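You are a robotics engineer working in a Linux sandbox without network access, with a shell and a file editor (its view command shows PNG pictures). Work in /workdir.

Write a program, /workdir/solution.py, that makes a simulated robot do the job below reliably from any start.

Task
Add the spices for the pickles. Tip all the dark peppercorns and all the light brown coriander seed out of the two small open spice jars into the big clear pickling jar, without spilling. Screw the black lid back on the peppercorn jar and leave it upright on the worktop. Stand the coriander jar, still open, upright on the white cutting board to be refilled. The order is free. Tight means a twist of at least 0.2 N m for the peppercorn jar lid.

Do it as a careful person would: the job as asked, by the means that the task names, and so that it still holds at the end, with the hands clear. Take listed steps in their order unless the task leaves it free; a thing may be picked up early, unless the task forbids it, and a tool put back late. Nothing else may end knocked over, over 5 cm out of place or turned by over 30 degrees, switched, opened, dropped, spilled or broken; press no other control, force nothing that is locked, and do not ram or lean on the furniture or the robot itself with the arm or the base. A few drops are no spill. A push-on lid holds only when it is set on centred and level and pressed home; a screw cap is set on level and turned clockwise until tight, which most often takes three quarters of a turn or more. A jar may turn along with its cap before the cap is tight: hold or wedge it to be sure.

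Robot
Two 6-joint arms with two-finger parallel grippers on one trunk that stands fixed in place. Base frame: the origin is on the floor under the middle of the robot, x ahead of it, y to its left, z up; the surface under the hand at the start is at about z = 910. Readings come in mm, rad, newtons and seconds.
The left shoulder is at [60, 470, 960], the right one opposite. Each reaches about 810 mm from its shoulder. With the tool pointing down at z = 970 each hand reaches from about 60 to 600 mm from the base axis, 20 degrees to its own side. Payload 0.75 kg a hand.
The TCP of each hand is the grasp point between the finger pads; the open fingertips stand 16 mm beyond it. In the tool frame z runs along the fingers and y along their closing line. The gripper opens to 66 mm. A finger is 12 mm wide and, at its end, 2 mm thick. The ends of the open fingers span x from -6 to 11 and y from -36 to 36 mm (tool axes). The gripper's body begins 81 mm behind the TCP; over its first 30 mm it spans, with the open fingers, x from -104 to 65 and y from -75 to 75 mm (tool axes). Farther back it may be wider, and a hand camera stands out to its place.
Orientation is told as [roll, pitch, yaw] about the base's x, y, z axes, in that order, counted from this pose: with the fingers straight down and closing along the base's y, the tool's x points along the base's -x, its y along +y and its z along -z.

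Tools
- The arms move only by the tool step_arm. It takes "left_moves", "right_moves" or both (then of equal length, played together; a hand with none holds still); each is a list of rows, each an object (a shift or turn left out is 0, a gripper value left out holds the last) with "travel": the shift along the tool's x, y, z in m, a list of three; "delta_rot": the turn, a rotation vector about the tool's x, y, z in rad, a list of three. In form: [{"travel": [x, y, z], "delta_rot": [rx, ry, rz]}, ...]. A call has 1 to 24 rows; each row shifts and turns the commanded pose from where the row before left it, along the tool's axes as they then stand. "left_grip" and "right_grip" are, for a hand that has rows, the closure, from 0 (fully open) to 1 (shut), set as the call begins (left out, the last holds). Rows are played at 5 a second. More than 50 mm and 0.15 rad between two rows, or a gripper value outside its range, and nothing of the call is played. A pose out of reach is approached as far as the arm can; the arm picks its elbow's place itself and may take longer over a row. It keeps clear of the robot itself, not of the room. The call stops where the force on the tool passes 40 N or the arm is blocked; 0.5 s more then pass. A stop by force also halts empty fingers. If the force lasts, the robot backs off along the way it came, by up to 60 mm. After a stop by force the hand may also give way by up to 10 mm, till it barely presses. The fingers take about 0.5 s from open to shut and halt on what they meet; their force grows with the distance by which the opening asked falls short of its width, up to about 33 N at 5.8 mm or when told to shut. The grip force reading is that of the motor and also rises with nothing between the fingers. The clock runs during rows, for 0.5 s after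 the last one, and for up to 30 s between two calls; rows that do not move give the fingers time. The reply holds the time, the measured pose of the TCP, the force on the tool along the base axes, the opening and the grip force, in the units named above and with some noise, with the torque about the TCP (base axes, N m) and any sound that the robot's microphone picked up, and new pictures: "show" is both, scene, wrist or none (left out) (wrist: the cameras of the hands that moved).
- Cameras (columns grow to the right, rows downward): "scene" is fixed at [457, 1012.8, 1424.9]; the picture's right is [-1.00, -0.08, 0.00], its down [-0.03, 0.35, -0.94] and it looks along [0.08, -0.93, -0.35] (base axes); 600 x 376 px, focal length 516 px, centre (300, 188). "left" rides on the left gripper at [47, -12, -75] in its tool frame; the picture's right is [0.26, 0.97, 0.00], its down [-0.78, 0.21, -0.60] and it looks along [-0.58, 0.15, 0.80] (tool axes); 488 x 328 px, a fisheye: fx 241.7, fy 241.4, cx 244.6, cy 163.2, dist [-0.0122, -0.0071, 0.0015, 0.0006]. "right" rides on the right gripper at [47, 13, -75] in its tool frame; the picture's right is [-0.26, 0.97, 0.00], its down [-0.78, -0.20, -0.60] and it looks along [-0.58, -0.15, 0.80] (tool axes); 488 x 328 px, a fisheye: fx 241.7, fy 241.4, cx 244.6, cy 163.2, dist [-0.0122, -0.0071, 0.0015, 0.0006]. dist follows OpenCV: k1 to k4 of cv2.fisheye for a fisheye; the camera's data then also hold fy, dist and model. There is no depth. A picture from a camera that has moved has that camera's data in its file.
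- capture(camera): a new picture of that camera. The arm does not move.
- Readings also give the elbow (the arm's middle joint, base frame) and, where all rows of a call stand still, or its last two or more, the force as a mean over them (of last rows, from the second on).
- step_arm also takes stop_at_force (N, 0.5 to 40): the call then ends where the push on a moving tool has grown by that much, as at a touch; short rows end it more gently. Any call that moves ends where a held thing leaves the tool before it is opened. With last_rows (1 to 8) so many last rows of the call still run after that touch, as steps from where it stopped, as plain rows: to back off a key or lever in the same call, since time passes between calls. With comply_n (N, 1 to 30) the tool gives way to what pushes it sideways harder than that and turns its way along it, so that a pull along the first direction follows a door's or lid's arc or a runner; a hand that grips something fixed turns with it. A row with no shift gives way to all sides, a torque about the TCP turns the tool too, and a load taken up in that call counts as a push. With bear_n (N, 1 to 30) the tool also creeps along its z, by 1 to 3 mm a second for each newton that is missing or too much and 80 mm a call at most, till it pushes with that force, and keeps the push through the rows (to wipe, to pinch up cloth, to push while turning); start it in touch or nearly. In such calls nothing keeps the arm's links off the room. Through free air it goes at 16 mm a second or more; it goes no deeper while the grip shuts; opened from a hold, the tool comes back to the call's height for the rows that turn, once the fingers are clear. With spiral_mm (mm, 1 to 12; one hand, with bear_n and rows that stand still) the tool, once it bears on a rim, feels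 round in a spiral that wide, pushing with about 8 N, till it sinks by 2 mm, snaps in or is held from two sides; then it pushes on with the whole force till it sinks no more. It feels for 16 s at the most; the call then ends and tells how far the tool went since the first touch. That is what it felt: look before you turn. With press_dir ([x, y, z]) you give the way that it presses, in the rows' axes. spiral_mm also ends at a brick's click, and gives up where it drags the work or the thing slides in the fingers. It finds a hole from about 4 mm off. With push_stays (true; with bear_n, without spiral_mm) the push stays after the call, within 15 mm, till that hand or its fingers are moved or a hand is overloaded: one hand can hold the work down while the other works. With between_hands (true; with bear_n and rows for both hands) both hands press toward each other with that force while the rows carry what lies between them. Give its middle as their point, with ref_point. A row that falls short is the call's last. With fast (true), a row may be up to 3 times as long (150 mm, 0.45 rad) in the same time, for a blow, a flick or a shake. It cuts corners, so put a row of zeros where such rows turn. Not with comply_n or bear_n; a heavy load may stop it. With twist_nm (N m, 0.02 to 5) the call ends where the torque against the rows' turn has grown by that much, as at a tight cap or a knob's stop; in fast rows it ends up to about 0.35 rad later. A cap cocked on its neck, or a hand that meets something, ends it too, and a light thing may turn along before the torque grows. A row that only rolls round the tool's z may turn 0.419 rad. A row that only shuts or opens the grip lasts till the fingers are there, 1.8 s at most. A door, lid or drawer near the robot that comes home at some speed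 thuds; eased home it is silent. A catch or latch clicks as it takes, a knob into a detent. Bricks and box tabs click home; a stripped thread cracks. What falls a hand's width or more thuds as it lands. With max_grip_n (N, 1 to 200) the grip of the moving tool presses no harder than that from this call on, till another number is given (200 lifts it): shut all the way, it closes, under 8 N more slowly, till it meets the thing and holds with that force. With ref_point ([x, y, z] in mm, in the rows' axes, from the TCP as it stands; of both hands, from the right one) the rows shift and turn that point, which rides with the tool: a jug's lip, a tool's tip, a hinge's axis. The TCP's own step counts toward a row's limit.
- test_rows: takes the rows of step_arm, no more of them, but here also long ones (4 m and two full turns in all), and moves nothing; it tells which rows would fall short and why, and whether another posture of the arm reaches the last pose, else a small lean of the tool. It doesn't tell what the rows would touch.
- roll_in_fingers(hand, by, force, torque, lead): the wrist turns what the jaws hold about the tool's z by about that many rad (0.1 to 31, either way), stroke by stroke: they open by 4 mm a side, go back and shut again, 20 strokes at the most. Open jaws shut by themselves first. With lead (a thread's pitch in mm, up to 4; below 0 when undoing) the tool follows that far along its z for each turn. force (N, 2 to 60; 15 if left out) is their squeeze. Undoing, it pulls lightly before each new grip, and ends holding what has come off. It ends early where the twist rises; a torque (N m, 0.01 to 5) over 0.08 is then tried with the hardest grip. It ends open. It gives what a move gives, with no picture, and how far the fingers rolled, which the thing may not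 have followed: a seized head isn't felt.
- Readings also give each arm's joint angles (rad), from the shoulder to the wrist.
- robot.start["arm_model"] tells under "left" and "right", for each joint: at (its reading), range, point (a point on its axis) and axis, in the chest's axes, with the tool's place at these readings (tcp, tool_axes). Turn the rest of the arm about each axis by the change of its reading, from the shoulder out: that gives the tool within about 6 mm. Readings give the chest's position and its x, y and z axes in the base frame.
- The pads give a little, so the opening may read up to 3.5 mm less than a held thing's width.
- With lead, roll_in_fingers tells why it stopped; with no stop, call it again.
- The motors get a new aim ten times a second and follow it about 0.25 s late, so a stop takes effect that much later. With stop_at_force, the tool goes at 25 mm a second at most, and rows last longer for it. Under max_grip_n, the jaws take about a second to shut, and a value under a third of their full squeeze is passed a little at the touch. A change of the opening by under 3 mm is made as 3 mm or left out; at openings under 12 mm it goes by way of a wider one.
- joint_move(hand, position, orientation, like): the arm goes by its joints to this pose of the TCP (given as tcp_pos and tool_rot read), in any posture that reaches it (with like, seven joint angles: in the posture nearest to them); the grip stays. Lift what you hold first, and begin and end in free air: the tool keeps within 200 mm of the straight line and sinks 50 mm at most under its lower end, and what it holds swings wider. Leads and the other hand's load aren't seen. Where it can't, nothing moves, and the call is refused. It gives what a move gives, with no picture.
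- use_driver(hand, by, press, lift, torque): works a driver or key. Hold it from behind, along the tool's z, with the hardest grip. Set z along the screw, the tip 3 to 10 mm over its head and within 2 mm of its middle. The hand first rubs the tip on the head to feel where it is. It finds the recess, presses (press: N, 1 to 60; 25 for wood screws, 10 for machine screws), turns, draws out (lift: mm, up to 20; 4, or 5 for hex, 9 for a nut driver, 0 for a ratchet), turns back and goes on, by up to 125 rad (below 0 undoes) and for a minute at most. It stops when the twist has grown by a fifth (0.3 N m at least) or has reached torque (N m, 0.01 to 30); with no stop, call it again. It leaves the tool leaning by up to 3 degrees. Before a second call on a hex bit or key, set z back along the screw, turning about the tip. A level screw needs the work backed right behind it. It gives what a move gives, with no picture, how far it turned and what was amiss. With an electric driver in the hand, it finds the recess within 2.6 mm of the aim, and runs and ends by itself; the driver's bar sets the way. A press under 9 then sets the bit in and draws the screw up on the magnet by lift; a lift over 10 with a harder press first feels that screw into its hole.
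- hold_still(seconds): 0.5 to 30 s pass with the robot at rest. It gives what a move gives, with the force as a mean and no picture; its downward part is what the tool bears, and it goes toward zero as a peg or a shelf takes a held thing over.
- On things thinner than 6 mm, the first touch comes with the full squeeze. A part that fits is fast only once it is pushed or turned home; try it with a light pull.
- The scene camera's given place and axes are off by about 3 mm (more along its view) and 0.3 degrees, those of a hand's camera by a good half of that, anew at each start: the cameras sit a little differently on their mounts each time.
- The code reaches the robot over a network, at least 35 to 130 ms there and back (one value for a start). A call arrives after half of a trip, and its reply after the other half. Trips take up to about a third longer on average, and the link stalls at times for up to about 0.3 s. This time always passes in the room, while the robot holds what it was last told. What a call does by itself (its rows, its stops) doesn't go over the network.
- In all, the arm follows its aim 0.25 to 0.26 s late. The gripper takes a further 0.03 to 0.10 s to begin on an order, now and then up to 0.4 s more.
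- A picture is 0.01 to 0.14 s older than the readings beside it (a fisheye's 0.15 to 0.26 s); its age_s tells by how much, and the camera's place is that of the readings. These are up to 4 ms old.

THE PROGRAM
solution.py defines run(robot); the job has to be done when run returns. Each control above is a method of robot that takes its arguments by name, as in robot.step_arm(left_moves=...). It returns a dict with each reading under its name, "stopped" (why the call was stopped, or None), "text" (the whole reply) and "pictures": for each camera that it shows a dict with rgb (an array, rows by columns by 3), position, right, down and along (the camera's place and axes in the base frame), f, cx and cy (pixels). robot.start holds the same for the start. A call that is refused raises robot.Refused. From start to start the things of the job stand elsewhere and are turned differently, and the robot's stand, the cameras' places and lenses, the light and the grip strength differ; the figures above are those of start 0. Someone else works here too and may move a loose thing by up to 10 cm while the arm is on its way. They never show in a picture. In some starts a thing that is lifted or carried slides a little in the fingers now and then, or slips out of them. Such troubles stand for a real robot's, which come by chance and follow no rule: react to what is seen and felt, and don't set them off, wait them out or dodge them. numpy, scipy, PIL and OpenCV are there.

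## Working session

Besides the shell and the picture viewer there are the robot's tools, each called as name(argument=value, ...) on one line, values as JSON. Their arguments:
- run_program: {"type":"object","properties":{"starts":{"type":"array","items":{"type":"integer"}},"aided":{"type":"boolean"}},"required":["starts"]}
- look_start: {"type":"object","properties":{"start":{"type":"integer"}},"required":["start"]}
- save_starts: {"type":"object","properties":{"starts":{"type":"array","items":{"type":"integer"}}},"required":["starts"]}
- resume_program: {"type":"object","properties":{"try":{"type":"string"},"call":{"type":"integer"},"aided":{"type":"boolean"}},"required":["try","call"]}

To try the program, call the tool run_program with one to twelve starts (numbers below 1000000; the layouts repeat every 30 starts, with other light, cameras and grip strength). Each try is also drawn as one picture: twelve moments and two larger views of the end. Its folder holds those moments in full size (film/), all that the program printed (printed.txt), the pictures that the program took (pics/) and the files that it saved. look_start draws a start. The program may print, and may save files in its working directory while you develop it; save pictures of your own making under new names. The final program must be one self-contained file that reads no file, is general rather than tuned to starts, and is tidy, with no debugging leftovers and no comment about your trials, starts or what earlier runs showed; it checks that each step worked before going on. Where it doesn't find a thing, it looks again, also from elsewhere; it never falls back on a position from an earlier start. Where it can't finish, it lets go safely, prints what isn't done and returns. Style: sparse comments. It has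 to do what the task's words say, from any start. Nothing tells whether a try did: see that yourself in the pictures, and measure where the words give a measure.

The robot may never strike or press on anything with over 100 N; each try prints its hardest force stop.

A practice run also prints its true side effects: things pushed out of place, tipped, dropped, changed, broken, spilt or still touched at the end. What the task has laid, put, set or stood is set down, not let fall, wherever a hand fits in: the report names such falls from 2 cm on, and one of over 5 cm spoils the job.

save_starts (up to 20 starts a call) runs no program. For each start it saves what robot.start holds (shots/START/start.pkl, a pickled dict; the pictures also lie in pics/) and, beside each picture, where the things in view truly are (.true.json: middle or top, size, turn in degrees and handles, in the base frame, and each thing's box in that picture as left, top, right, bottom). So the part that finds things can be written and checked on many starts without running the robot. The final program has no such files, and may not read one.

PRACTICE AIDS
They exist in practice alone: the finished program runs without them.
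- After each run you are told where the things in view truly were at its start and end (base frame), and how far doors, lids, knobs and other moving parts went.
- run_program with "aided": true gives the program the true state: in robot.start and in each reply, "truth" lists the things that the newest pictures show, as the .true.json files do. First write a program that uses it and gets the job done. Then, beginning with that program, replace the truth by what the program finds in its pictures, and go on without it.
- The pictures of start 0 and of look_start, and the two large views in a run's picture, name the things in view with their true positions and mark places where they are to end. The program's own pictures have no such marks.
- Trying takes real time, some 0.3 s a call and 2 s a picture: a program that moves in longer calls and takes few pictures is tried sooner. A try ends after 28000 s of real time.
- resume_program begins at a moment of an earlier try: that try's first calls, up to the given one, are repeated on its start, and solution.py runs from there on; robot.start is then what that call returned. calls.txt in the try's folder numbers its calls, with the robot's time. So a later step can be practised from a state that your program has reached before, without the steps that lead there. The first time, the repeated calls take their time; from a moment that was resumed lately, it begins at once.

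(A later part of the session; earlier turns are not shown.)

View /workdir/pics/s.png

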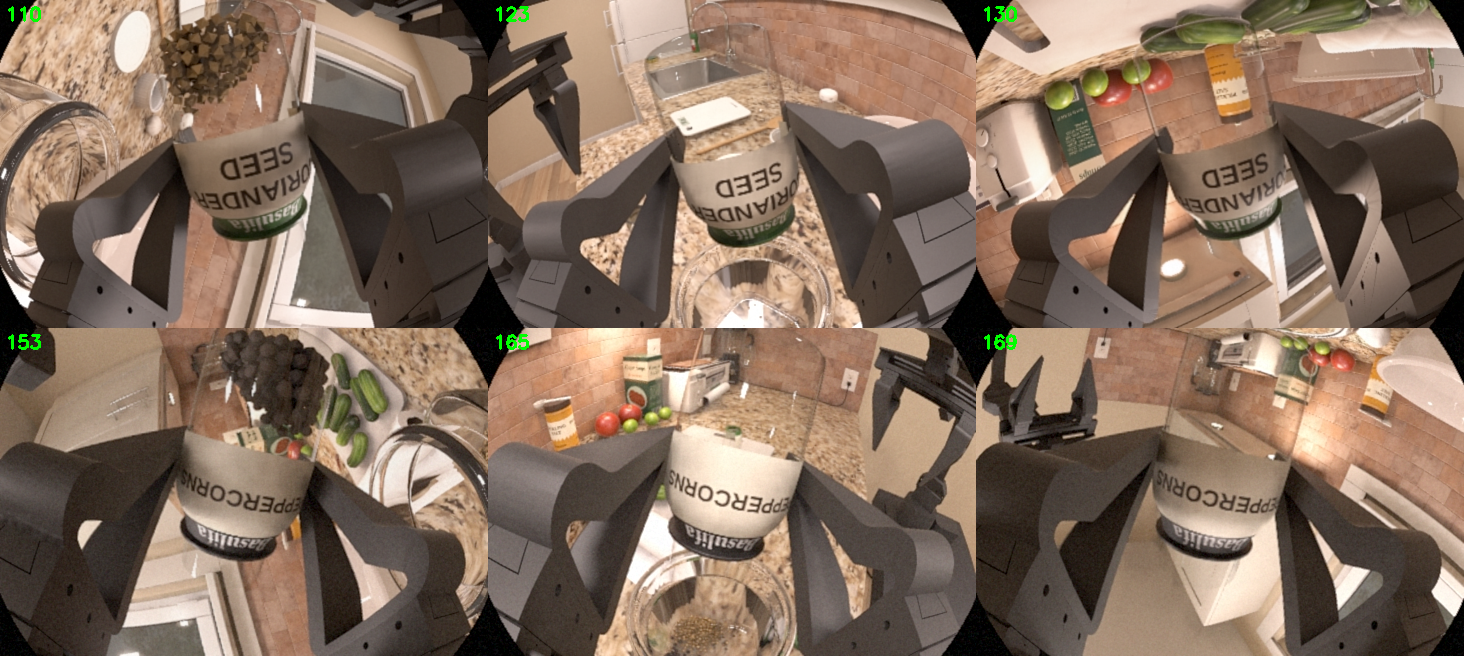

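```bash
cd /workdir/dev; wc -l src/*; cat src/a_geom.py src/b_view.py
```

```text
  141 src/a_geom.py
  224 src/b_view.py
  177 src/c_arm.py
  217 src/d_scene.py
  213 src/e_plan.py
  631 src/f_job.py
 1603 total
"""Tip two spice jars into the pickling jar, cap the peppercorn jar, stand the other on the board.

Lengths are in mm. The arms are first calibrated on the worktop's own pattern; all later places are
in that corrected frame.
"""
import functools
import itertools
import math

import cv2
import numpy as np
from scipy import ndimage, optimize
from scipy.spatial.transform import Rotation

DEG = math.pi / 180
UP = np.array([0.0, 0.0, 1.0])
FINGERS_DOWN = np.diag([-1.0, 1.0, -1.0])
TOP = 910.0


class Trouble(Exception):
    """A step cannot be done or did not work."""


# ---------------------------------------------------------------- geometry

def unit(v):
    v = np.asarray(v, float)
    return v / np.linalg.norm(v, axis=-1, keepdims=True)


def rot(v):
    return cv2.Rodrigues(np.array(v, float))[0]


def rotvec(R):
    return Rotation.from_matrix(R).as_rotvec()


def pose(R, p):
    T = np.eye(4)
    T[:3, :3] = R
    T[:3, 3] = p
    return T


def inv(T):
    return pose(T[:3, :3].T, -T[:3, :3].T @ T[:3, 3])


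def apply(T, points):
    return np.asarray(points, float) @ T[:3, :3].T + T[:3, 3]


def shifted(T, d):
    return pose(T[:3, :3], T[:3, 3] + d)


def nudged(T, d):
    return pose(rot(d[3:]) @ T[:3, :3], T[:3, 3] + d[:3])


def difference(A, B):
    """The shift and turn that `nudged` needs to bring B to A."""
    return np.r_[A[:3, 3] - B[:3, 3], rotvec(A[:3, :3] @ B[:3, :3].T)]


def at(xy, height):
    return np.array([xy[0], xy[1], TOP + height])


def heading(azimuth):
    return np.array([math.cos(azimuth), math.sin(azimuth), 0.0])


def tool_frame(azimuth, dip, roll=0.0):
    """Fingers toward `azimuth` and `dip` below level; at roll 0 the hand camera is underneath."""
    return rot(UP * azimuth) @ rot([0, dip + math.pi / 2, 0]) @ rot(UP * roll)


def line(A, B, step=20.0, turn=0.1):
    """Poses from A (left out) straight to B."""
    d = difference(B, A)
    n = max(1, math.ceil(np.linalg.norm(d[:3]) / step), math.ceil(np.linalg.norm(d[3:]) / turn))
    return [nudged(A, d * k / n) for k in range(1, n + 1)]


def about_y(a):
    c, s = math.cos(a), math.sin(a)
    return np.array([[c, 0, s], [0, 1, 0], [-s, 0, c]])


def about_z(a):
    c, s = math.cos(a), math.sin(a)
    return np.array([[c, -s, 0], [s, c, 0], [0, 0, 1]])


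class Chain:
    """An elbow-up arm with a spherical wrist.

    Angles: heading, upper arm from the vertical, elbow, forearm roll, wrist bend, tool roll.
    """

    def __init__(self, model, chest):
        joints = [k for k, axis in enumerate(model["axis"]) if np.linalg.norm(axis) > 0.5]
        points = np.array(model["point"])[joints] + chest
        tcp = np.array(model["tcp"]) + chest
        self.shoulder = points[1]
        self.upper, self.fore, self.tool = np.linalg.norm(
            np.diff([points[1], points[2], points[4], tcp], axis=0), axis=1)
        u, _, vt = np.linalg.svd(np.array(model["tool_axes"]).T)
        self.home = self.inverse(pose(u @ vt, tcp))
        turns = np.array([rotvec(self.forward(self.home + 0.1 * step)[:3, :3] @ (u @ vt).T)
                          for step in np.eye(6)])
        sign = np.sign(np.sum(turns * np.array(model["axis"])[joints], axis=1))
        travel = np.array(model["range"])[joints] - np.array(model["at"])[joints][:, None]
        self.low, self.high = np.sort(self.home[:, None] + sign[:, None] * travel, axis=1).T

    def links(self, a):
        """Elbow, wrist and tool pose."""
        plane = about_z(a[0])
        elbow = self.shoulder + self.upper * (plane @ about_y(a[1]))[:, 2]
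        forearm = plane @ about_y(a[1] + a[2])
        wrist = elbow + self.fore * forearm[:, 2]
        R = forearm @ about_z(a[3]) @ about_y(a[4]) @ about_z(a[5])
        return elbow, wrist, pose(R, wrist + self.tool * R[:, 2])

    def forward(self, a):
        return self.links(a)[2]

    def inverse(self, T):
        """Angles with the wrist bent forward; out of reach, the elbow comes back straight."""
        x, y, z = T[:3, 3] - self.tool * T[:3, 2] - self.shoulder
        out = math.hypot(x, y)
        cosine = (out ** 2 + z ** 2 - self.upper ** 2 - self.fore ** 2) / (2 * self.upper * self.fore)
        elbow = math.acos(max(-1.0, min(1.0, cosine)))
        lean = math.atan2(out, z) - math.atan2(self.fore * math.sin(elbow),
                                               self.upper + self.fore * math.cos(elbow))
        W = (about_z(math.atan2(y, x)) @ about_y(lean + elbow)).T @ T[:3, :3]
        return np.array([math.atan2(y, x), lean, elbow, math.atan2(W[1, 2], W[0, 2]),
                         math.acos(max(-1.0, min(1.0, W[2, 2]))), math.atan2(W[2, 1], -W[2, 0])])


# ---------------------------------------------------------------- pictures

class View:
    """A hand camera's picture, with the camera's best known pose T."""

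    def __init__(self, picture, arm, angles):
        self.arm, self.angles = arm, angles
        self.T = arm.camera(angles)
        self.rgb = np.ascontiguousarray(picture["rgb"][..., :3])
        self.gray = cv2.cvtColor(self.rgb, cv2.COLOR_RGB2GRAY).astype(np.float32)
        self.focal = np.array([picture["f"], picture.get("fy", picture["f"])])
        self.centre = np.array([picture["cx"], picture["cy"]])
        self.dist = np.array(picture.get("dist", np.zeros(4)))
        self.colour = blur(np.log(self.rgb + 15.0), 0.7)
        self.edges = functools.cache(lambda scale: edge_field(self.colour, scale))

    def stretch(self, angle):
        k, square = self.dist, angle * angle
        return 1 + square * (k[0] + square * (k[1] + square * (k[2] + square * k[3])))

    def local(self, points):
        return (points - self.T[:3, 3]) @ self.T[:3, :3]

    def project(self, points):
        p = self.local(points)
        off = np.hypot(p[..., 0], p[..., 1]) + 1e-9
        angle = np.arctan2(off, p[..., 2])
        scale = angle * self.stretch(np.minimum(angle, 1.3)) / off
        return p[..., :2] * scale[..., None] * self.focal + self.centre

    def rays(self, pixels):
        """Directions in the base frame."""
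        m = (pixels - self.centre) / self.focal
        off = np.linalg.norm(m, axis=-1) + 1e-9
        angle = off
        for _ in range(4):
            angle = off / self.stretch(angle)
        return np.concatenate([m * (np.sin(angle) / off)[..., None], np.cos(angle)[..., None]],
                              -1) @ self.T[:3, :3].T

    def sample(self, image, points):
        """The image's values at a 2-D array of points, and which of them the fingers leave in view."""
        pixels = self.project(points).astype(np.float32)
        return (cv2.remap(image, pixels, None, cv2.INTER_LINEAR),
                cv2.remap(self.arm.window, pixels, None, cv2.INTER_NEAREST) > 0)


class Grid:
    """Square cells on a level plane; rows run along x."""

    def __init__(self, low, high, cell):
        self.low, self.cell = np.array(low, float), cell
        self.xy = np.dstack(np.meshgrid(np.arange(low[0], high[0], cell),
                                        np.arange(low[1], high[1], cell), indexing="ij"))
        self.shape = self.xy.shape[:2]

    def points(self, height=0.0):
        return np.dstack([self.xy, np.full(self.shape, TOP + height)])

    def place(self, index):
        return self.low + self.cell * np.asarray(index, float)

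    def index(self, xy):
        return (np.asarray(xy)[..., :2] - self.low) / self.cell

    def flatten(self, view, image, height=0.0):
        """The image as seen from straight above, and where that is to be trusted."""
        points = self.points(height)
        values, seen = view.sample(image, points)
        return values, seen & (unit(view.T[:3, 3] - points)[..., 2] > 0.4)


WORKTOP = Grid((200, -760), (900, 640), 2.0)


def blur(image, sigma):
    return cv2.GaussianBlur(np.asarray(image, np.float32), (0, 0), sigma)


def local_mean(image, seen, sigma):
    return blur(image * seen, sigma) / (blur(seen, sigma) + 1e-4)


def disc(radius):
    return cv2.getStructuringElement(cv2.MORPH_ELLIPSE, (2 * int(radius) + 1,) * 2)


def shrunk(mask, radius):
    return cv2.erode(mask.astype(np.uint8), disc(radius), borderValue=0) > 0


def grown(mask, radius):
    return cv2.dilate(mask.astype(np.uint8), disc(radius)) > 0


def edge_field(colour, scale):
    """At each pixel the edge's direction, with its angle doubled, as long as the edge stands out."""
    if scale > 1:
        colour = blur(colour, math.sqrt(scale ** 2 - 1))
    gx, gy = cv2.Sobel(colour, -1, 1, 0) * scale / 8, cv2.Sobel(colour, -1, 0, 1) * scale / 8
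    xx, xy, yy = (blur(product.mean(axis=2), 0.6 * scale) for product in (gx * gx, gx * gy, gy * gy))
    field = np.dstack([yy - xx, -2 * xy]) / (xx + yy + 0.05 ** 2 + 0.5 * blur(xx + yy, 4 * scale))[..., None]
    return field - 0.7 * blur(field, 5 * scale)


def pattern(gray, seen):
    """The fine pattern of a flattened picture, whatever its brightness."""
    log = np.log(gray + 10)
    return (local_mean(log, seen, 0.7) - local_mean(log, seen, 6)) * seen


def finger_window(views):
    """Pixels that the open fingers and the lens hood leave free: the others are dark in every view."""
    bright = np.percentile([blur(v.gray, 1) / np.percentile(v.gray, 80) for v in views], 85, axis=0)
    dark = grown(shrunk(bright < 0.42, 3), 3).astype(np.uint8)
    for outline in cv2.findContours(dark, cv2.RETR_EXTERNAL, cv2.CHAIN_APPROX_SIMPLE)[0]:
        if cv2.boundingRect(outline)[2] < dark.shape[1] / 2:
            cv2.fillConvexPoly(dark, cv2.convexHull(outline), 1)
    return shrunk(dark == 0, 3).astype(np.uint8)


# ---------------------------------------------------------------- calibration

ERROR_SPREAD = np.r_[np.array([2, 1, 1, 5, 2, 4]) * DEG,        # joint zeros
                     5, 5, 12, np.array([0.5, 0.5, 0.1]) * DEG,  # place of the arm's foot
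                     2, 2, 2, np.full(3, 0.25 * DEG)]            # camera on its mount
VIEW_SPREAD = np.repeat([0.6, 0.1 * DEG], 3)


def worktop_features(view):
    gray, seen = WORKTOP.flatten(view, view.gray)
    image = np.clip(128 + 250 * pattern(gray, seen), 0, 255).astype(np.uint8)
    finder = cv2.SIFT_create(1200, contrastThreshold=0.03, sigma=1.2, enable_precise_upscale=True)
    keys, looks = finder.detectAndCompute(image, shrunk(seen, 4).astype(np.uint8))
    return WORKTOP.place(np.reshape([key.pt[::-1] for key in keys], (-1, 2))), looks


def shared_points(views, reach):
    """For each two views, the rays along which both see the same specks of the worktop."""
    features = [worktop_features(view) for view in views]
    pairs = []
    for i, j in itertools.combinations(range(len(views)), 2):
        (a, looks_a), (b, looks_b) = features[i], features[j]
        if min(len(a), len(b)) < 20:
            continue
        near = (np.linalg.norm(a[:, None] - b[None], axis=2) < reach).astype(np.uint8)
        found = [m[0] for m in cv2.BFMatcher().knnMatch(looks_a, looks_b, 2, mask=near)
                 if m and m[0].distance < min(280, 0.8 * m[-1].distance if len(m) > 1 else 280)]
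        if len(found) < 15:
            continue
        a, b = a[[m.queryIdx for m in found]], b[[m.trainIdx for m in found]]
        good = cv2.findHomography(a, b, cv2.RANSAC, 2.5)[1].ravel() > 0
        if good.sum() >= 15:
            rays = [unit(views[k].local(np.c_[xy[good], np.full(good.sum(), TOP)]))
                    for k, xy in ((i, a), (j, b))]
            pairs.append((i, j, *rays))
    return pairs


def on_worktop(camera, rays):
    d = rays @ camera[:3, :3].T
    return camera[:3, 3] + d * ((TOP - camera[2, 3]) / d[:, 2])[:, None]


def mismatch(A, B, rays_a, rays_b):
    """How far, in about pixels, camera B's rays miss where camera A's rays meet the worktop."""
    return 240 * (unit((on_worktop(A, rays_a) - B[:3, 3]) @ B[:3, :3]) - rays_b)


def adjust(arms, views, pairs, slacks):
    """Fit the arms' errors and the views' poses so that the shared points agree."""
    first = 6 * len(views)
    size = len(ERROR_SPREAD)
    steps = np.diag(VIEW_SPREAD / 100)
    for slack in slacks:
        H = np.zeros((first + size * len(arms),) * 2)
        g = np.zeros(len(H))

        def add(columns, J, residual, weight=1.0):
            H[np.ix_(columns, columns)] += (J.T * weight) @ J
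            g[columns] += (J.T * weight) @ residual

        own = {arm: first + size * k + np.arange(size) for k, arm in enumerate(arms)}
        for arm in arms:
            add(own[arm], np.diag(1 / ERROR_SPREAD), arm.error / ERROR_SPREAD)
        for k, view in enumerate(views):
            model = view.arm.camera(view.angles)
            J = np.transpose([difference(view.arm.camera(view.angles, view.arm.error + step), model)
                              for step in np.diag(ERROR_SPREAD / 100)]) / (ERROR_SPREAD / 100)
            add(np.r_[6 * k:6 * k + 6, own[view.arm]], np.c_[np.eye(6), -J] / VIEW_SPREAD[:, None],
                difference(view.T, model) / VIEW_SPREAD)
        misses = []
        for i, j, a, b in pairs:
            A, B = views[i].T, views[j].T
            miss = mismatch(A, B, a, b)
            moved = ([mismatch(nudged(A, step), B, a, b) for step in steps]
                     + [mismatch(A, nudged(B, step), a, b) for step in steps])
            J = (np.array(moved) - miss).reshape(12, -1).T / np.tile(VIEW_SPREAD / 100, 2)
            misses.append(np.linalg.norm(miss, axis=1))
            add(np.r_[6 * i:6 * i + 6, 6 * j:6 * j + 6], J, miss.ravel(),
                np.repeat(1 / (1 + (misses[-1] / slack) ** 2), 3))
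        change = -np.linalg.solve(H, g)
        for k, view in enumerate(views):
            view.T = nudged(view.T, change[6 * k:6 * k + 6])
        for arm in arms:
            arm.error = arm.error + change[own[arm]]
    return float(np.median(np.concatenate(misses)))


def calibrate(arms, views):
    """Fit the arms' errors; returns the specks that were seen to lie in the worktop's plane."""
    for arm in arms:
        arm.window = finger_window([view for view in views if view.arm is arm])
    for reach, slacks in ((200, (50, 20, 5, 2, 1)), (12, (2, 1, 0.5, 0.5))):
        pairs = shared_points(views, reach)
        if len(pairs) < len(views):
            raise Trouble("the worktop's pattern is not seen well enough to calibrate the arms")
        miss = adjust(arms, views, pairs, slacks)
    if miss > 1:
        raise Trouble("the pictures of the worktop do not agree")
    return np.vstack([on_worktop(views[i].T, a)[np.linalg.norm(mismatch(views[i].T, views[j].T, a, b), axis=1) < 1]
                      for i, j, a, b in pairs])
```

```bash
cd /workdir/dev; cat src/c_arm.py src/d_scene.py
```

```text
# ---------------------------------------------------------------- one arm

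DROOP = np.array([0, 13, -4, 0, 5, 0]) / 1000   # how far each joint rests from its aim, rad
STICK = np.array([2.5, 13, 6, 3, 4, 3]) / 1000  # and how far friction holds it back
RUN_UP = np.array([4, 8, 8, 8, 8, 8]) / 1000
OPEN = 66.0
HAND = np.array(                                # balls that cover the open hand: tool x, y, z, radius
    [(x, side * y, z, radius) for side in (-1, 1) for x, y, z, radius in (
        (1, 35, 10, 6), (0, 39, -5, 7), (0, 46, -22, 13), (0, 66, -36, 13), (0, 53, -45, 21), (0, 51, -68, 22),
        (50, 12, -85, 24), (-15, 20, -97, 19), (15, 20, -97, 19), (-17, 60, -95, 23), (17, 60, -95, 23))]
    + [(-85, 0, -115, 32), (-50, 0, -120, 25), (0, 0, -130, 35), (0, 0, -165, 38), (0, 0, -200, 38)], float)


def sweep(first, last):
    """Even steps of the joints."""
    n = max(1, math.ceil(np.linalg.norm((last - first) * [16, 16, 12, 9, 9, 8])))
    return np.linspace(first, last, n + 1)[1:]


def backed(T, distance):
    return shifted(T, -distance * T[:3, 2])


def stack(thing, T):
    """Balls that cover a thing with its foot at the pose T."""
    core = np.outer(np.linspace(thing.radius - 4, thing.height - thing.radius + 4, 3), UP)
    return np.c_[apply(T, core), [thing.radius] * 3]


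class Arm:
    """One arm, steered in the corrected frame. `held` is its load's pose in the tool's frame."""

    def __init__(self, robot, name):
        start = robot.start
        self.robot, self.name = robot, name
        self.chain = Chain(start["arm_model"][name], np.array(start["chest position"]))
        self.side = float(np.sign(self.chain.shoulder[1]))
        self.error = np.zeros(len(ERROR_SPREAD))
        self.window = self.load = self.held = self.gripped = None
        self.note(start)
        self.forget_aim()
        picture = start["pictures"][name]
        u, _, vt = np.linalg.svd(np.column_stack([picture[k] for k in ("right", "down", "along")]))
        self.mount = inv(self.read) @ pose(u @ vt, picture["position"])

    def note(self, reply):
        self.reply = reply
        turn = Rotation.from_euler("xyz", reply[self.name + "_tool_rot"]).as_matrix()
        self.read = pose(turn @ FINGERS_DOWN, reply[self.name + "_tcp_pos"])
        self.angles = self.chain.inverse(self.read)
        self.width, self.squeeze = reply[self.name + "_gripper_width"], reply[self.name + "_finger_force"]

    def foot(self, error):
        R = rot(error[9:12])
        return pose(R, self.chain.shoulder - R @ self.chain.shoulder + error[6:9])

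    def tool(self, angles=None, error=None):
        """Where the tool truly is when the motors read these angles."""
        angles = self.angles if angles is None else angles
        error = self.error if error is None else error
        return self.foot(error) @ self.chain.forward(angles + error[:6])

    def camera(self, angles, error=None):
        error = self.error if error is None else error
        return self.tool(angles, error) @ nudged(self.mount, error[12:])

    def solve(self, T):
        """The motor angles that put the tool truly at T."""
        return self.chain.inverse(inv(self.foot(self.error)) @ T) - self.error[:6]

    def bearing(self, point):
        return math.atan2(point[1] - self.chain.shoulder[1], point[0] - self.chain.shoulder[0])

    def distance(self, point):
        return float(np.linalg.norm((point - self.chain.shoulder)[:2]))

    def slack(self, path):
        """How far, in hundredths of a rad, a path keeps from joint limits, a straight arm and a straight wrist."""
        path = np.array(path)
        if len(path) > 1 and np.abs(np.diff(path, axis=0)).max() > 1.2:
            return -100.0
        true = path + self.error[:6]
        return 100 * min((path - self.chain.low).min(), (self.chain.high - path).min(),
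                         (true[:, 2].min() - 0.1) / 2, true[:, 4].min() - 0.12)

    def balls(self, angles, width=OPEN):
        """Balls that cover the arm and the hand: x, y, z, radius."""
        elbow, wrist, T = self.chain.links(angles + self.error[:6])
        hand = HAND[:, :3] - np.outer(np.sign(HAND[:, 1]) * (HAND[:, 2] > -80), [0, (OPEN - width) / 2, 0])
        centres = np.vstack([self.chain.shoulder + np.outer([0.4, 0.6, 0.8], elbow - self.chain.shoulder),
                             elbow + np.outer(np.arange(6) / 6, wrist - elbow), apply(T, hand)])
        return np.c_[apply(self.foot(self.error), centres), np.r_[[55] * 4, [40] * 5, HAND[:, 3]]]

    def bulk(self, angles=None):
        """The same with the fingers as they are, and with the load."""
        angles = self.goal if angles is None else angles
        balls = self.balls(angles, self.width)
        return np.vstack([balls, stack(self.load, self.tool(angles) @ self.held)]) if self.load else balls

    def forget_aim(self):
        """After the robot has steered by itself, carry on from where the tool stands."""
        self.goal, self.aim = self.angles, self.read
        self.way, self.trim = np.zeros(6), DROOP.copy()

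    def rows(self, path):
        """Rows through these motor angles, each aimed past its goal by the joints' friction."""
        if self.slack([self.goal, *path]) < -10:
            raise Trouble(f"the {self.name} arm cannot reach where it is to go")
        rows = []
        for angles in path:
            change = angles - self.goal
            self.way = np.where(np.abs(change) > 4e-4, np.sign(change), self.way)
            self.goal = angles
            for T in line(self.aim, self.chain.forward(angles - DROOP + self.way * STICK + self.trim), 48, 0.145):
                step = inv(self.aim) @ T
                rows.append({"travel": (step[:3, 3] / 1000).tolist(), "delta_rot": rotvec(step[:3, :3]).tolist()})
                self.aim = T
        return rows

    def feel(self, rows, **options):
        """Play rows that may be ended early; says whether they were."""
        for k in range(0, len(rows), 24):
            self.note(self.robot.step_arm(**{self.name + "_moves": rows[k:k + 24]}, **options))
            if self.reply["stopped"] or "out of reach" in self.reply["text"]:
                self.forget_aim()
                return True
        return False

    def play(self, rows, **options):
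        if self.feel(rows, **options):
            raise Trouble(self.reply["stopped"] or f"the {self.name} arm fell short")
        if self.load and not self.holds():
            self.note(self.robot.hold_still(seconds=0.7))
            if not self.holds():
                raise Trouble(f"the {self.load.name} has slipped out of the fingers")

    def follow(self, poses):
        self.play(self.rows([self.solve(T) for T in poses]))

    def move(self, T, step=20.0):
        self.follow(line(self.tool(self.goal), T, step))

    def settle(self, within=1.5):
        """Correct the aim until the tool stands at its goal, with the joints always coming from the same side."""
        goal, start = self.goal, self.goal - self.way * RUN_UP
        for _ in range(4):
            off = difference(self.tool(goal), self.tool())
            if np.linalg.norm(off[:3]) < within and np.linalg.norm(off[3:]) < within * 0.5 * DEG:
                break
            self.trim = np.clip(self.trim + goal - self.angles, -0.06, 0.06)
            self.play(self.rows([start, start, goal]))

    def parked(self):
        return np.abs(self.goal - self.chain.home).max() < 0.05

    def holds(self):
        return self.squeeze > 8 and abs(self.width - self.gripped) < 4

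    def shut(self, thing):
        """Close the fingers; says whether they have met something as wide as the thing."""
        self.play([{}] * 3, **{self.name + "_grip": 1.0})
        self.gripped = self.width
        return self.holds() and -6 < self.width - 2 * thing.radius < 3

    def open(self):
        self.load = None
        for _ in range(3):
            self.feel([{}] * 3, **{self.name + "_grip": 0.0})
            if self.width > OPEN - 3:
                return
        raise Trouble(f"the {self.name} hand does not open")

    def look(self):
        self.play([{}], show="wrist")
        return View(self.reply["pictures"][self.name], self, self.angles)


# ---------------------------------------------------------------- the things

def ring(radius, height, count, middle=0, span=360, thickness=0.0):
    """A level circle or arc, in degrees from the viewer (at +x): points, tangents, sideways offsets."""
    a = (middle + ((np.arange(count) + 0.5) / count - 0.5) * span) * DEG
    return np.c_[radius * np.cos(a), radius * np.sin(a), np.full(count, height), -np.sin(a), np.cos(a), 0 * a,
                 thickness / 2 * (-1) ** np.arange(count)]


def flanks(low, high, count):
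    """The same for both sides of a silhouette, from one (radius, height) to another."""
    side = np.c_[np.linspace((0, *low), (0, *high), count),
                 np.tile(unit(np.subtract((0, *high), (0, *low))), (count, 1)), np.zeros(count)]
    return np.vstack([side, side * [1, -1, 1, 1, -1, 1, 1]])


def lattice(*spans):
    """All whole-numbered points within these spans of zero."""
    return np.array(list(itertools.product(*(range(-n, n + 1) for n in spans))), float)


class Look:
    """How a round thing shows: its edges, and tints as (marks on it, marks beside it, colour between them)."""

    def __init__(self, edges, *tints):
        self.edges, self.tints = np.vstack(edges), tints
        self.middle = self.edges[:, 2].mean()

    def score(self, views, feet, axes=UP, tinted=True):
        """How well the views agree with the thing having its foot and its axis at each of these."""
        feet, axes = np.broadcast_arrays(np.atleast_2d(feet), axes)
        total, weight = np.zeros((2, len(feet)))
        for view in views:
            middles = feet + axes * self.middle
            eye = view.T[:3, 3] - middles
            far = np.linalg.norm(eye, axis=1)
            use = view.sample(view.gray, middles[:, None])[1][:, 0] & (far < 650)
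            if not use.any():
                continue
            side = unit(np.cross(axes[use], eye[use]))
            frames = np.stack([np.cross(side, axes[use]), side, axes[use]], axis=1)
            foot = feet[use, None]
            tangents = self.edges[:, 3:6] @ frames
            points = foot + self.edges[:, :3] @ frames + self.edges[:, 6:] * unit(np.cross(tangents, eye[use, None]))
            dx, dy = unit(view.project(points + tangents) - view.project(points)).transpose(2, 0, 1)
            edge, seen = view.sample(view.edges(max(1, round(500 / np.median(far)) / 2)), points)
            agree = np.mean(seen * (edge[..., 0] * (dx * dx - dy * dy) + edge[..., 1] * 2 * dx * dy), axis=1)
            for *marks, colour in self.tints if tinted else ():
                (on, free_on), (off, free_off) = (view.sample(view.colour, foot + m[:, :3] @ frames) for m in marks)
                contrast = (on.mean(axis=1) - off.mean(axis=1)) @ colour
                agree += np.minimum(contrast, 0.15) * (free_on.all(axis=1) & free_off.all(axis=1))
            near = np.minimum(1, (330 / far[use]) ** 2)
            total[use] += near * agree
            weight[use] += near * seen.mean(axis=1)
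        return total / (weight + 0.15 * len(views))


class Thing:
    """A thing, with a sure score for it and its looks when standing and when fallen (empty, full).

    Its bulk is a list of drums: radius, height, and how much an overlap with that drum counts.
    """

    def __init__(self, name, bulk, sure, standing, *fallen):
        self.name, self.bulk, self.sure, self.standing, self.fallen = name, bulk, sure, standing, fallen
        self.radius, self.height = bulk[0][0], bulk[-1][1]
        self.foot, self.axis = None, UP
        self.full = self.unsure = self.lost = False

    def lies(self):
        return self.axis[2] < 0.5

    def look(self, axis):
        return self.fallen[self.full] if axis[2] < 0.5 else self.standing

    def middle(self):
        return self.foot + self.axis * self.look(self.axis).middle

    def drums(self):
        """Upright drums that cover it where it is: a point on the axis, the radius, the top and the weight."""
        if self.lies():
            return [(self.foot + along * self.axis, 30, self.foot[2] + self.radius, 1) for along in (15, 45, 78)]
        return [(self.foot, radius, self.foot[2] + height, weight) for radius, height, weight in self.bulk]


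GREEN = np.array([-1.0, 2.0, -1.0])
BLACK = np.array([0.25, -0.95, 0.5])
SEATED = 85.5  # height of the lid's lower edge on the neck before it is turned
BODY = [ring(24, 43.5, 10), flanks((24, 47), (24, 61), 3), flanks((21.5, 8), (21.5, 20), 2)]
LABEL = [ring(24, 43.5, 16), ring(23, 66, 12), flanks((24, 46), (24, 63), 5)]
PAPER = lattice(0, 2, 1) * [0, 8, 5] + 54 * UP, flanks((33, 45), (33, 65), 3), (-0.3, 0, 0.45)
SEEDS = lattice(0, 1, 1) * 8 + 18 * UP, flanks((33, 8), (33, 30), 3), (-0.08, -0.06, -0.08)


def spice_jar(name, colour):
    neck = [ring(18.6, 77.7, 24, thickness=2.0), flanks((23, 66), (19.5, 73), 2)]
    tint = ring(18.6, 77.7, 8), flanks((32, 45), (30, 80), 3), colour
    return Thing(name, [(24, 93, 1)], 0.24, Look(neck + BODY, tint),
                 Look(neck + LABEL, tint, PAPER), Look(neck + LABEL, tint, PAPER, SEEDS))


def small_lid(name, colour):
    tint = ring(12, 15, 6), ring(30, 7, 8), colour
    return Thing(name, [(20, 15, 1)], 0.38, Look([ring(20, 14, 20), ring(20, 0, 8, 0, 180)], tint))


def capped_jar():
    lid = [ring(20, 97.5, 28), ring(20, 83.5, 8, 0, 180), ring(18.6, 77.7, 6, 0, 120, thickness=2.0)]
    tint = ring(12, 98, 6), flanks((32, 70), (30, 95), 3), BLACK
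    return Thing("capped jar", [(24, 99, 1)], 0.24, Look(lid + BODY, tint), Look(lid + LABEL, tint, PAPER))


def pickling_jar():
    edges = [ring(55.3, 186.5, 40, thickness=7), ring(50, 180, 8, 180, 125), ring(50, 155.5, 8, 180, 100)]
    tint = ring(55.3, 186.5, 16), ring(68, 190, 16), (-0.3, 0, 0.15)
    bulk = [(80, 150, 0.25), (59, 190, 1)]  # its body is square: only the corners reach the outer drum
    return Thing("pickling jar", bulk, 0.15, Look(edges, tint))


def outline(*arcs):
    """Marks just on the dark and just on the light side of arcs, each led by its dark side's sign."""
    return [np.vstack([ring(radius + side * dark, *rest)[:, :3] for dark, radius, *rest in arcs])
            for side in (0.75, -0.75)]


NECK_RING = outline((1, 17, 78, 40), (-1, 20, 78, 40))
LID_OUTLINE = outline((-1, 20, 14.5, 28, 180, 160), (-1, 20, 0, 20, 0, 120))
LID_TOP = outline((-1, 20, 14.5, 40, 180, 220))


def pinpoint(view, foot, marks, spans, pull=0.0):
    """The foot within these spans, in mm, at which an outline shows most sharply; and that sharpness."""
    toward = unit((view.T[:3, 3] - foot) * [1, 1, 0])
    frame = np.array([toward, np.cross(UP, toward), UP])
    best = foot
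    for shifts in lattice(*spans), 0.25 * lattice(*np.minimum(spans, 4)):
        feet = best + shifts @ frame
        dark, light = (view.sample(view.colour, feet[:, None] + side @ frame)[0][..., 0] for side in marks)
        scores = np.tanh((light - dark) / 0.35).mean(axis=1) - pull * np.sum((feet - foot) ** 2, axis=1)
        best = feet[np.argmax(scores)]
    return best, scores.max()


def seeds_seen(arm, views):
    """The share of the held jar's bottom that is dark in all these views, whatever lies behind it."""
    points = np.vstack([ring(radius, height, radius * 2)[:, :3] for radius in (4, 10, 15) for height in (5, 10, 15)])
    dark = True
    for view in views:
        gray, seen = view.sample(blur(view.gray, 1.5), apply(arm.tool(view.angles) @ arm.held, points)[None])
        dark = dark & seen & (gray < 0.45 * np.percentile(view.gray, 80))
    return dark.sum() / max(1, seen.sum())


BOARD_HEIGHT = 10.0
CLUTTER_HEIGHT = 75.0


def depth(mask):
    """How far each cell of the worktop grid lies inside the mask."""
    return ndimage.distance_transform_edt(mask) * WORKTOP.cell


def opened(mask, radius):
    return depth(depth(mask) <= radius) <= radius


def closed(mask, radius):
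    return ~opened(~mask, radius)


def largest(mask):
    parts = ndimage.label(mask)[0]
    return mask & (parts == np.argmax(np.bincount(parts.ravel(), mask.ravel())))


def read_map(field, points):
    return ndimage.map_coordinates(field, np.moveaxis(WORKTOP.index(points), -1, 0), order=1, mode="nearest")


class Room:
    """Distance maps of the worktop, the white board and the clutter, from the colours seen on them."""

    def __init__(self, views, specks):
        cells = np.round(WORKTOP.index(specks)).astype(int)
        stone = np.zeros(WORKTOP.shape, bool)
        stone[tuple(cells[((cells >= 0) & (cells < WORKTOP.shape)).all(axis=1)].T)] = True
        layers = []
        for view in views:
            colour, seen = WORKTOP.flatten(view, view.colour, BOARD_HEIGHT)
            if (seen & stone).sum() > 30:
                colour -= np.median(colour[seen & grown(stone, 5)], axis=0)
                layers.append(np.ma.array(colour, mask=np.dstack([~seen] * 3)))
        colour = blur(np.ma.median(np.ma.stack(layers), axis=0).filled(0), 1.5)
        bluish, bright = colour[..., 2] - colour[..., 0] > 0.2, colour.mean(axis=2)
        green = colour @ GREEN > 0.24
        white = bluish & (bright > 0.15) & (bright > ndimage.maximum_filter(bright, 7) - 0.06)

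        slab = largest(opened(closed(bluish & (bright > 0.15) | green, 24), 100))
        room = depth(white) * slab
        if room.max() < 50:
            raise Trouble("no free part of a white board is seen")
        board = depth(~largest(room > 40)) <= 50
        clutter = opened(closed(bluish | green, 10) & ~board, 26) | green & slab

        top = np.zeros(WORKTOP.shape, np.uint8)
        solid = opened(closed(stone | slab, 40), 30).astype(np.uint8)
        cv2.fillConvexPoly(top, cv2.convexHull(cv2.findNonZero(solid)), 1)
        self.to_edge = depth(np.pad(top, 1))[1:-1, 1:-1]
        self.to_clutter = depth(~clutter)
        self.to_board = depth(~board)
        self.on_board = depth(board)

    def support(self, points):
        """The points, set on the worktop or on the board."""
        return np.c_[points[:, :2], TOP + BOARD_HEIGHT * (read_map(self.to_board, points) == 0)]
```

```bash
cd /workdir/dev; cat src/e_plan.py
```

```text
# ---------------------------------------------------------------- planning

APPROACH = 70.0  # the straight way in to a grip
LIFT = 40.0
ENOUGH = 9.0     # margins are mm of clearance or hundredths of a rad of joint travel, whichever is less
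TIGHTEST = -5.0  # where nothing else is possible: the drums and the clutter are drawn generously
GOOD = 18.0
AMPLE = 30.0


def grip(dip, height, beyond=0.0):
    """A standing thing's pose in the tool, with the point at `height` on its axis `beyond` the TCP."""
    return inv(backed(pose(tool_frame(0, dip * DEG), height * UP), beyond))


POURING_GRIPS = [grip(20, 52), grip(27, 52), grip(34, 52)]
MOVING_GRIPS = POURING_GRIPS + [grip(45, 55), grip(56, 56)]
HOLDING_GRIP = grip(5, 63, 5)
RAISING_GRIPS = [grip(20, 50, 8), grip(33, 50, 8), grip(46, 52, 8), grip(5, 62, 8)]
TURNING_GRIP = grip(90, 8, 11.5)
LID_GRIPS = [TURNING_GRIP, grip(104, 8.5, 11.5), grip(118, 9, 11.5), grip(70, 9, 11.5)]
LOOK_ROLL, FULL_ROLL = 62, 170


def tipped(held, mouth, azimuth, roll):
    """The tool's pose with its jar rolled by so many degrees and the lip just short of the mouth's middle."""
    R = tool_frame(azimuth, np.interp(abs(roll), [0, 120, FULL_ROLL], [10, 10, 3]) * DEG, roll * DEG)
    axis = R @ held[:3, 2]
    lip = R @ apply(held, 93 * UP) - 15 * (UP - axis * axis[2])
    short = np.interp(abs(roll), [0, LOOK_ROLL], [50, 0]) * heading(azimuth) + 18 * axis
    height = np.interp(abs(roll), [0, LOOK_ROLL, 100, 130, FULL_ROLL], [275, 275, 262, 260, 291])
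    return pose(R, at(mouth - short - lip, height))


def choose(spots, *ratings):
    """The first spot that all ratings give a good margin, else the best one; and that margin."""
    best = None, 0.0
    for foot in spots:
        margin = AMPLE
        for rating in ratings:
            if margin > best[1]:
                margin = min(margin, rating(foot))
        if margin > best[1]:
            best = foot, margin
        if margin > GOOD:
            break
    return best


class Planner:
    def __init__(self, arms, things):
        self.arms, self.things = arms, things
        self.room = None
        self.blocked = []  # places where a thing could not be set down

    def other(self, arm):
        return self.arms[1 - self.arms.index(arm)]

    def gaps(self, balls, ignore=(), floor=False, beside=None):
        """For each row of balls, its least distance from the room, the things and the balls `beside`."""
        centres, radii = balls[..., :3], balls[..., 3]

        def gap(out, top, weight=1.0):
            up = centres[..., 2] - top
            free = np.hypot(np.maximum(out, 0), np.maximum(up, 0)) + np.minimum(np.maximum(out, up), 0) - radii
            return np.maximum(free, weight * free)

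        gaps = [gap(read_map(self.room.to_clutter, centres), TOP + CLUTTER_HEIGHT)]
        if floor:
            gaps += [gap(0, TOP), gap(read_map(self.room.to_board, centres), TOP + BOARD_HEIGHT)]
        for thing in self.things:
            if thing.foot is not None and thing not in ignore and all(arm.load is not thing for arm in self.arms):
                gaps += [gap(np.linalg.norm((centres - point)[..., :2], axis=-1) - radius, top, weight)
                         for point, radius, top, weight in thing.drums()]
        if beside is not None:
            apart = np.linalg.norm(centres[..., None, :] - beside[:, :3], axis=-1) - beside[:, 3]
            gaps.append(apart.min(axis=-1) - radii)
        return np.min(gaps, axis=0).min(axis=-1)

    def margin(self, arm, poses, ignore=(), beside=None, width=OPEN):
        path = [arm.solve(T) for T in poses]
        slack = arm.slack(path)
        if slack < 0:
            return slack - AMPLE
        balls = np.array([arm.balls(angles, width) for angles in path])
        return min(slack, AMPLE, self.gaps(balls, ignore, beside=beside).min())

    def stance(self, arm, foot, held, ignore, beside=None, axis=UP):
        """The best margin for this grip of a thing at this foot, and the tool's pose for it."""
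        lying = axis[2] < 0.5
        R = np.column_stack([-UP, np.cross(UP, axis), axis]) if lying else about_z(arm.bearing(foot))

        def option(turn):
            T = pose(R @ about_z(turn), foot) @ inv(held)
            margin = self.margin(arm, [backed(T, APPROACH), T, shifted(T, LIFT * UP)], ignore, beside)
            return margin - abs(turn), turn, margin, T

        if lying:
            return max(map(option, np.array([-21, -14, -7, 0, 7, 14, 21]) * DEG))[2:]
        turn = max(map(option, np.arange(-180, 180, 12) * DEG))[1]
        return max(map(option, turn + np.array([-8, -4, 0, 4, 8]) * DEG))[2:]

    def best_grip(self, arm, foot, grips, ignore, beside=None, axis=UP):
        """Margin, grip and tool pose; a later grip has to be clearly better than an earlier one."""
        best = None
        for held in grips:
            margin, T = self.stance(arm, foot, held, ignore, beside, axis)
            if best is None or margin > best[0] + 3:
                best = margin, held, T
            if best[0] > GOOD:
                break
        return best

    def pouring(self, arm, held, jar):
        """The best margin for pouring into the jar, the tool's azimuth and the way to roll."""
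        options = []
        for turn, way in itertools.product(np.arange(-1.2, 1.21, 0.1), (-1, 1)):
            azimuth = arm.bearing(jar.foot) + turn
            poses = [tipped(held, jar.foot, azimuth, way * roll) for roll in np.linspace(0, FULL_ROLL + 10, 9)]
            margin = arm.slack([arm.solve(T) for T in poses])
            options.append((min(margin, AMPLE) - 3 * abs(turn), margin, azimuth, way))
        return max(options)[1:]

    def stroke(self, arm, foot, ignore, holder, spare=0.0):
        """The longest clockwise run of headings through which the hand can turn a lid on a jar at this foot."""
        runs = [[]]
        for roll in np.arange(160, -161, -10) * DEG:
            turn = arm.bearing(foot) + roll
            T = pose(about_z(turn), foot + (SEATED - 3) * UP) @ inv(TURNING_GRIP)
            if self.margin(arm, [shifted(T, 30 * UP), T], ignore, holder - [0, 0, 0, spare], 48) > ENOUGH + spare:
                runs[-1].append(turn)
            else:
                runs.append([])
        return max(runs, key=len)[:19]

    def capping(self, turner, foot, ignore, spare=0.0):
        """The margin for one hand to hold a jar at this foot while the other turns its lid."""
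        holder = self.other(turner)
        margin, T = self.stance(holder, foot, HOLDING_GRIP, ignore)
        if margin < ENOUGH:
            return margin
        headings = self.stroke(turner, foot, ignore, holder.balls(holder.solve(T), 46), spare)
        return min(margin, 1.5 * (len(headings) - 1))

    def spots(self, thing, near, ignore=()):
        """Free places on the worktop, the nearest to `near` first."""
        feet = WORKTOP.points()[::8, ::8].reshape(-1, 3)
        free = (read_map(self.room.to_edge, feet) > 45) & (read_map(self.room.to_board, feet) > 50)
        free &= self.gaps(np.c_[feet, np.full(len(feet), thing.radius)][:, None], [thing, *ignore]) > 35
        return sorted(self.unblocked(feet[free]), key=lambda foot: np.linalg.norm(foot - near))[:500]

    def board_spots(self):
        feet = WORKTOP.points(BOARD_HEIGHT)[::4, ::4].reshape(-1, 3)
        inside = read_map(self.room.on_board, feet)
        return self.unblocked(feet[np.argsort(-inside)[:np.sum(inside > 50)]], 25)

    def unblocked(self, feet, distance=60):
        """The feet that are not near a blocked place, unless none would be left."""
        for place in self.blocked:
            away = np.linalg.norm(feet - place, axis=1) > distance
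            feet = feet[away] if away.any() else feet
        return feet

    def viewpoints(self, arm, thing, beside):
        """Tool poses that show the thing between the fingers with nothing in the way, the best first."""
        point = thing.middle()
        options = []
        for turn, dip, far in itertools.product((0, -0.5, 0.5, -1, 1), (92, 78, 105, 68), (270, 330, 400, 470, 540)):
            R = tool_frame(arm.bearing(point) + turn, dip * DEG)
            eye = point - far * R @ [-0.7, 0, 0.714]
            T = pose(R, eye - R @ arm.mount[:3, 3])
            sight = np.c_[np.linspace(eye, point, 8)[:-1], np.linspace(5, 22, 7)][None]
            margin = self.margin(arm, [T], beside=beside)
            if margin > GOOD and self.gaps(sight, [thing], beside=self.other(arm).bulk())[0] > 0:
                options.append((margin - 6 * abs(turn) - 0.025 * (dip - 92) ** 2 - 0.08 * far, T))
        return [T for _, T in sorted(options, key=lambda option: -option[0])]

    def exits(self, arm, angles):
        """Straight ways up from these angles."""
        T = arm.tool(angles)
        ways = [[angles]]
        slopes = UP, UP - 0.7 * heading(angles[0]), 0.6 * UP - T[:3, 2] * [1, 1, 0]
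        for rise, way in itertools.product((60, 130, 210), slopes):
            ways.append([angles] + [arm.solve(P) for P in line(T, shifted(T, rise * way), 30)])
        return [way for way in ways if len(way) == 1 or arm.slack(way[1:]) > 2]

    def route(self, arm, goal):
        """The shortest of some ways to these angles that keeps clear of everything and spills nothing, or None."""
        paths = []
        for out, back in itertools.product(self.exits(arm, arm.goal), self.exits(arm, goal)):
            for vias in ([], [(out[-1] + back[-1]) / 2 - [0, 0.3, 0, 0, 0, 0]], [arm.chain.home]):
                stops = [out[-1], *vias, back[-1]]
                paths.append(np.vstack([out, *map(sweep, stops, stops[1:]), *back[-2::-1]]))
        beside = self.other(arm).bulk()
        upright = min(math.cos(35 * DEG), (arm.tool(arm.goal) @ arm.held)[2, 2] - 0.06) if arm.load else -1
        best = -AMPLE, None
        for path in sorted(paths, key=len):
            if arm.slack(path) < -10:
                continue
            if arm.load and arm.load.full and min((arm.tool(angles) @ arm.held)[2, 2] for angles in path) < upright:
                continue
            balls = np.array([arm.bulk(angles) for angles in path])
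            gaps = self.gaps(balls, floor=True, beside=beside)
            gone = np.r_[0, np.cumsum(np.linalg.norm(np.diff(balls[..., :3], axis=0), axis=-1).max(axis=1))]
            need = np.minimum(AMPLE, np.minimum(gaps[0] + 0.12 * gone, gaps[-1] + 0.12 * (gone[-1] - gone)))
            spare = (gaps - need).min()
            if spare > best[0] and (spare > -ENOUGH or gaps.min() > ENOUGH):
                best = spare, path[1:]
            if spare > -3:
                break
        return best[1]
```

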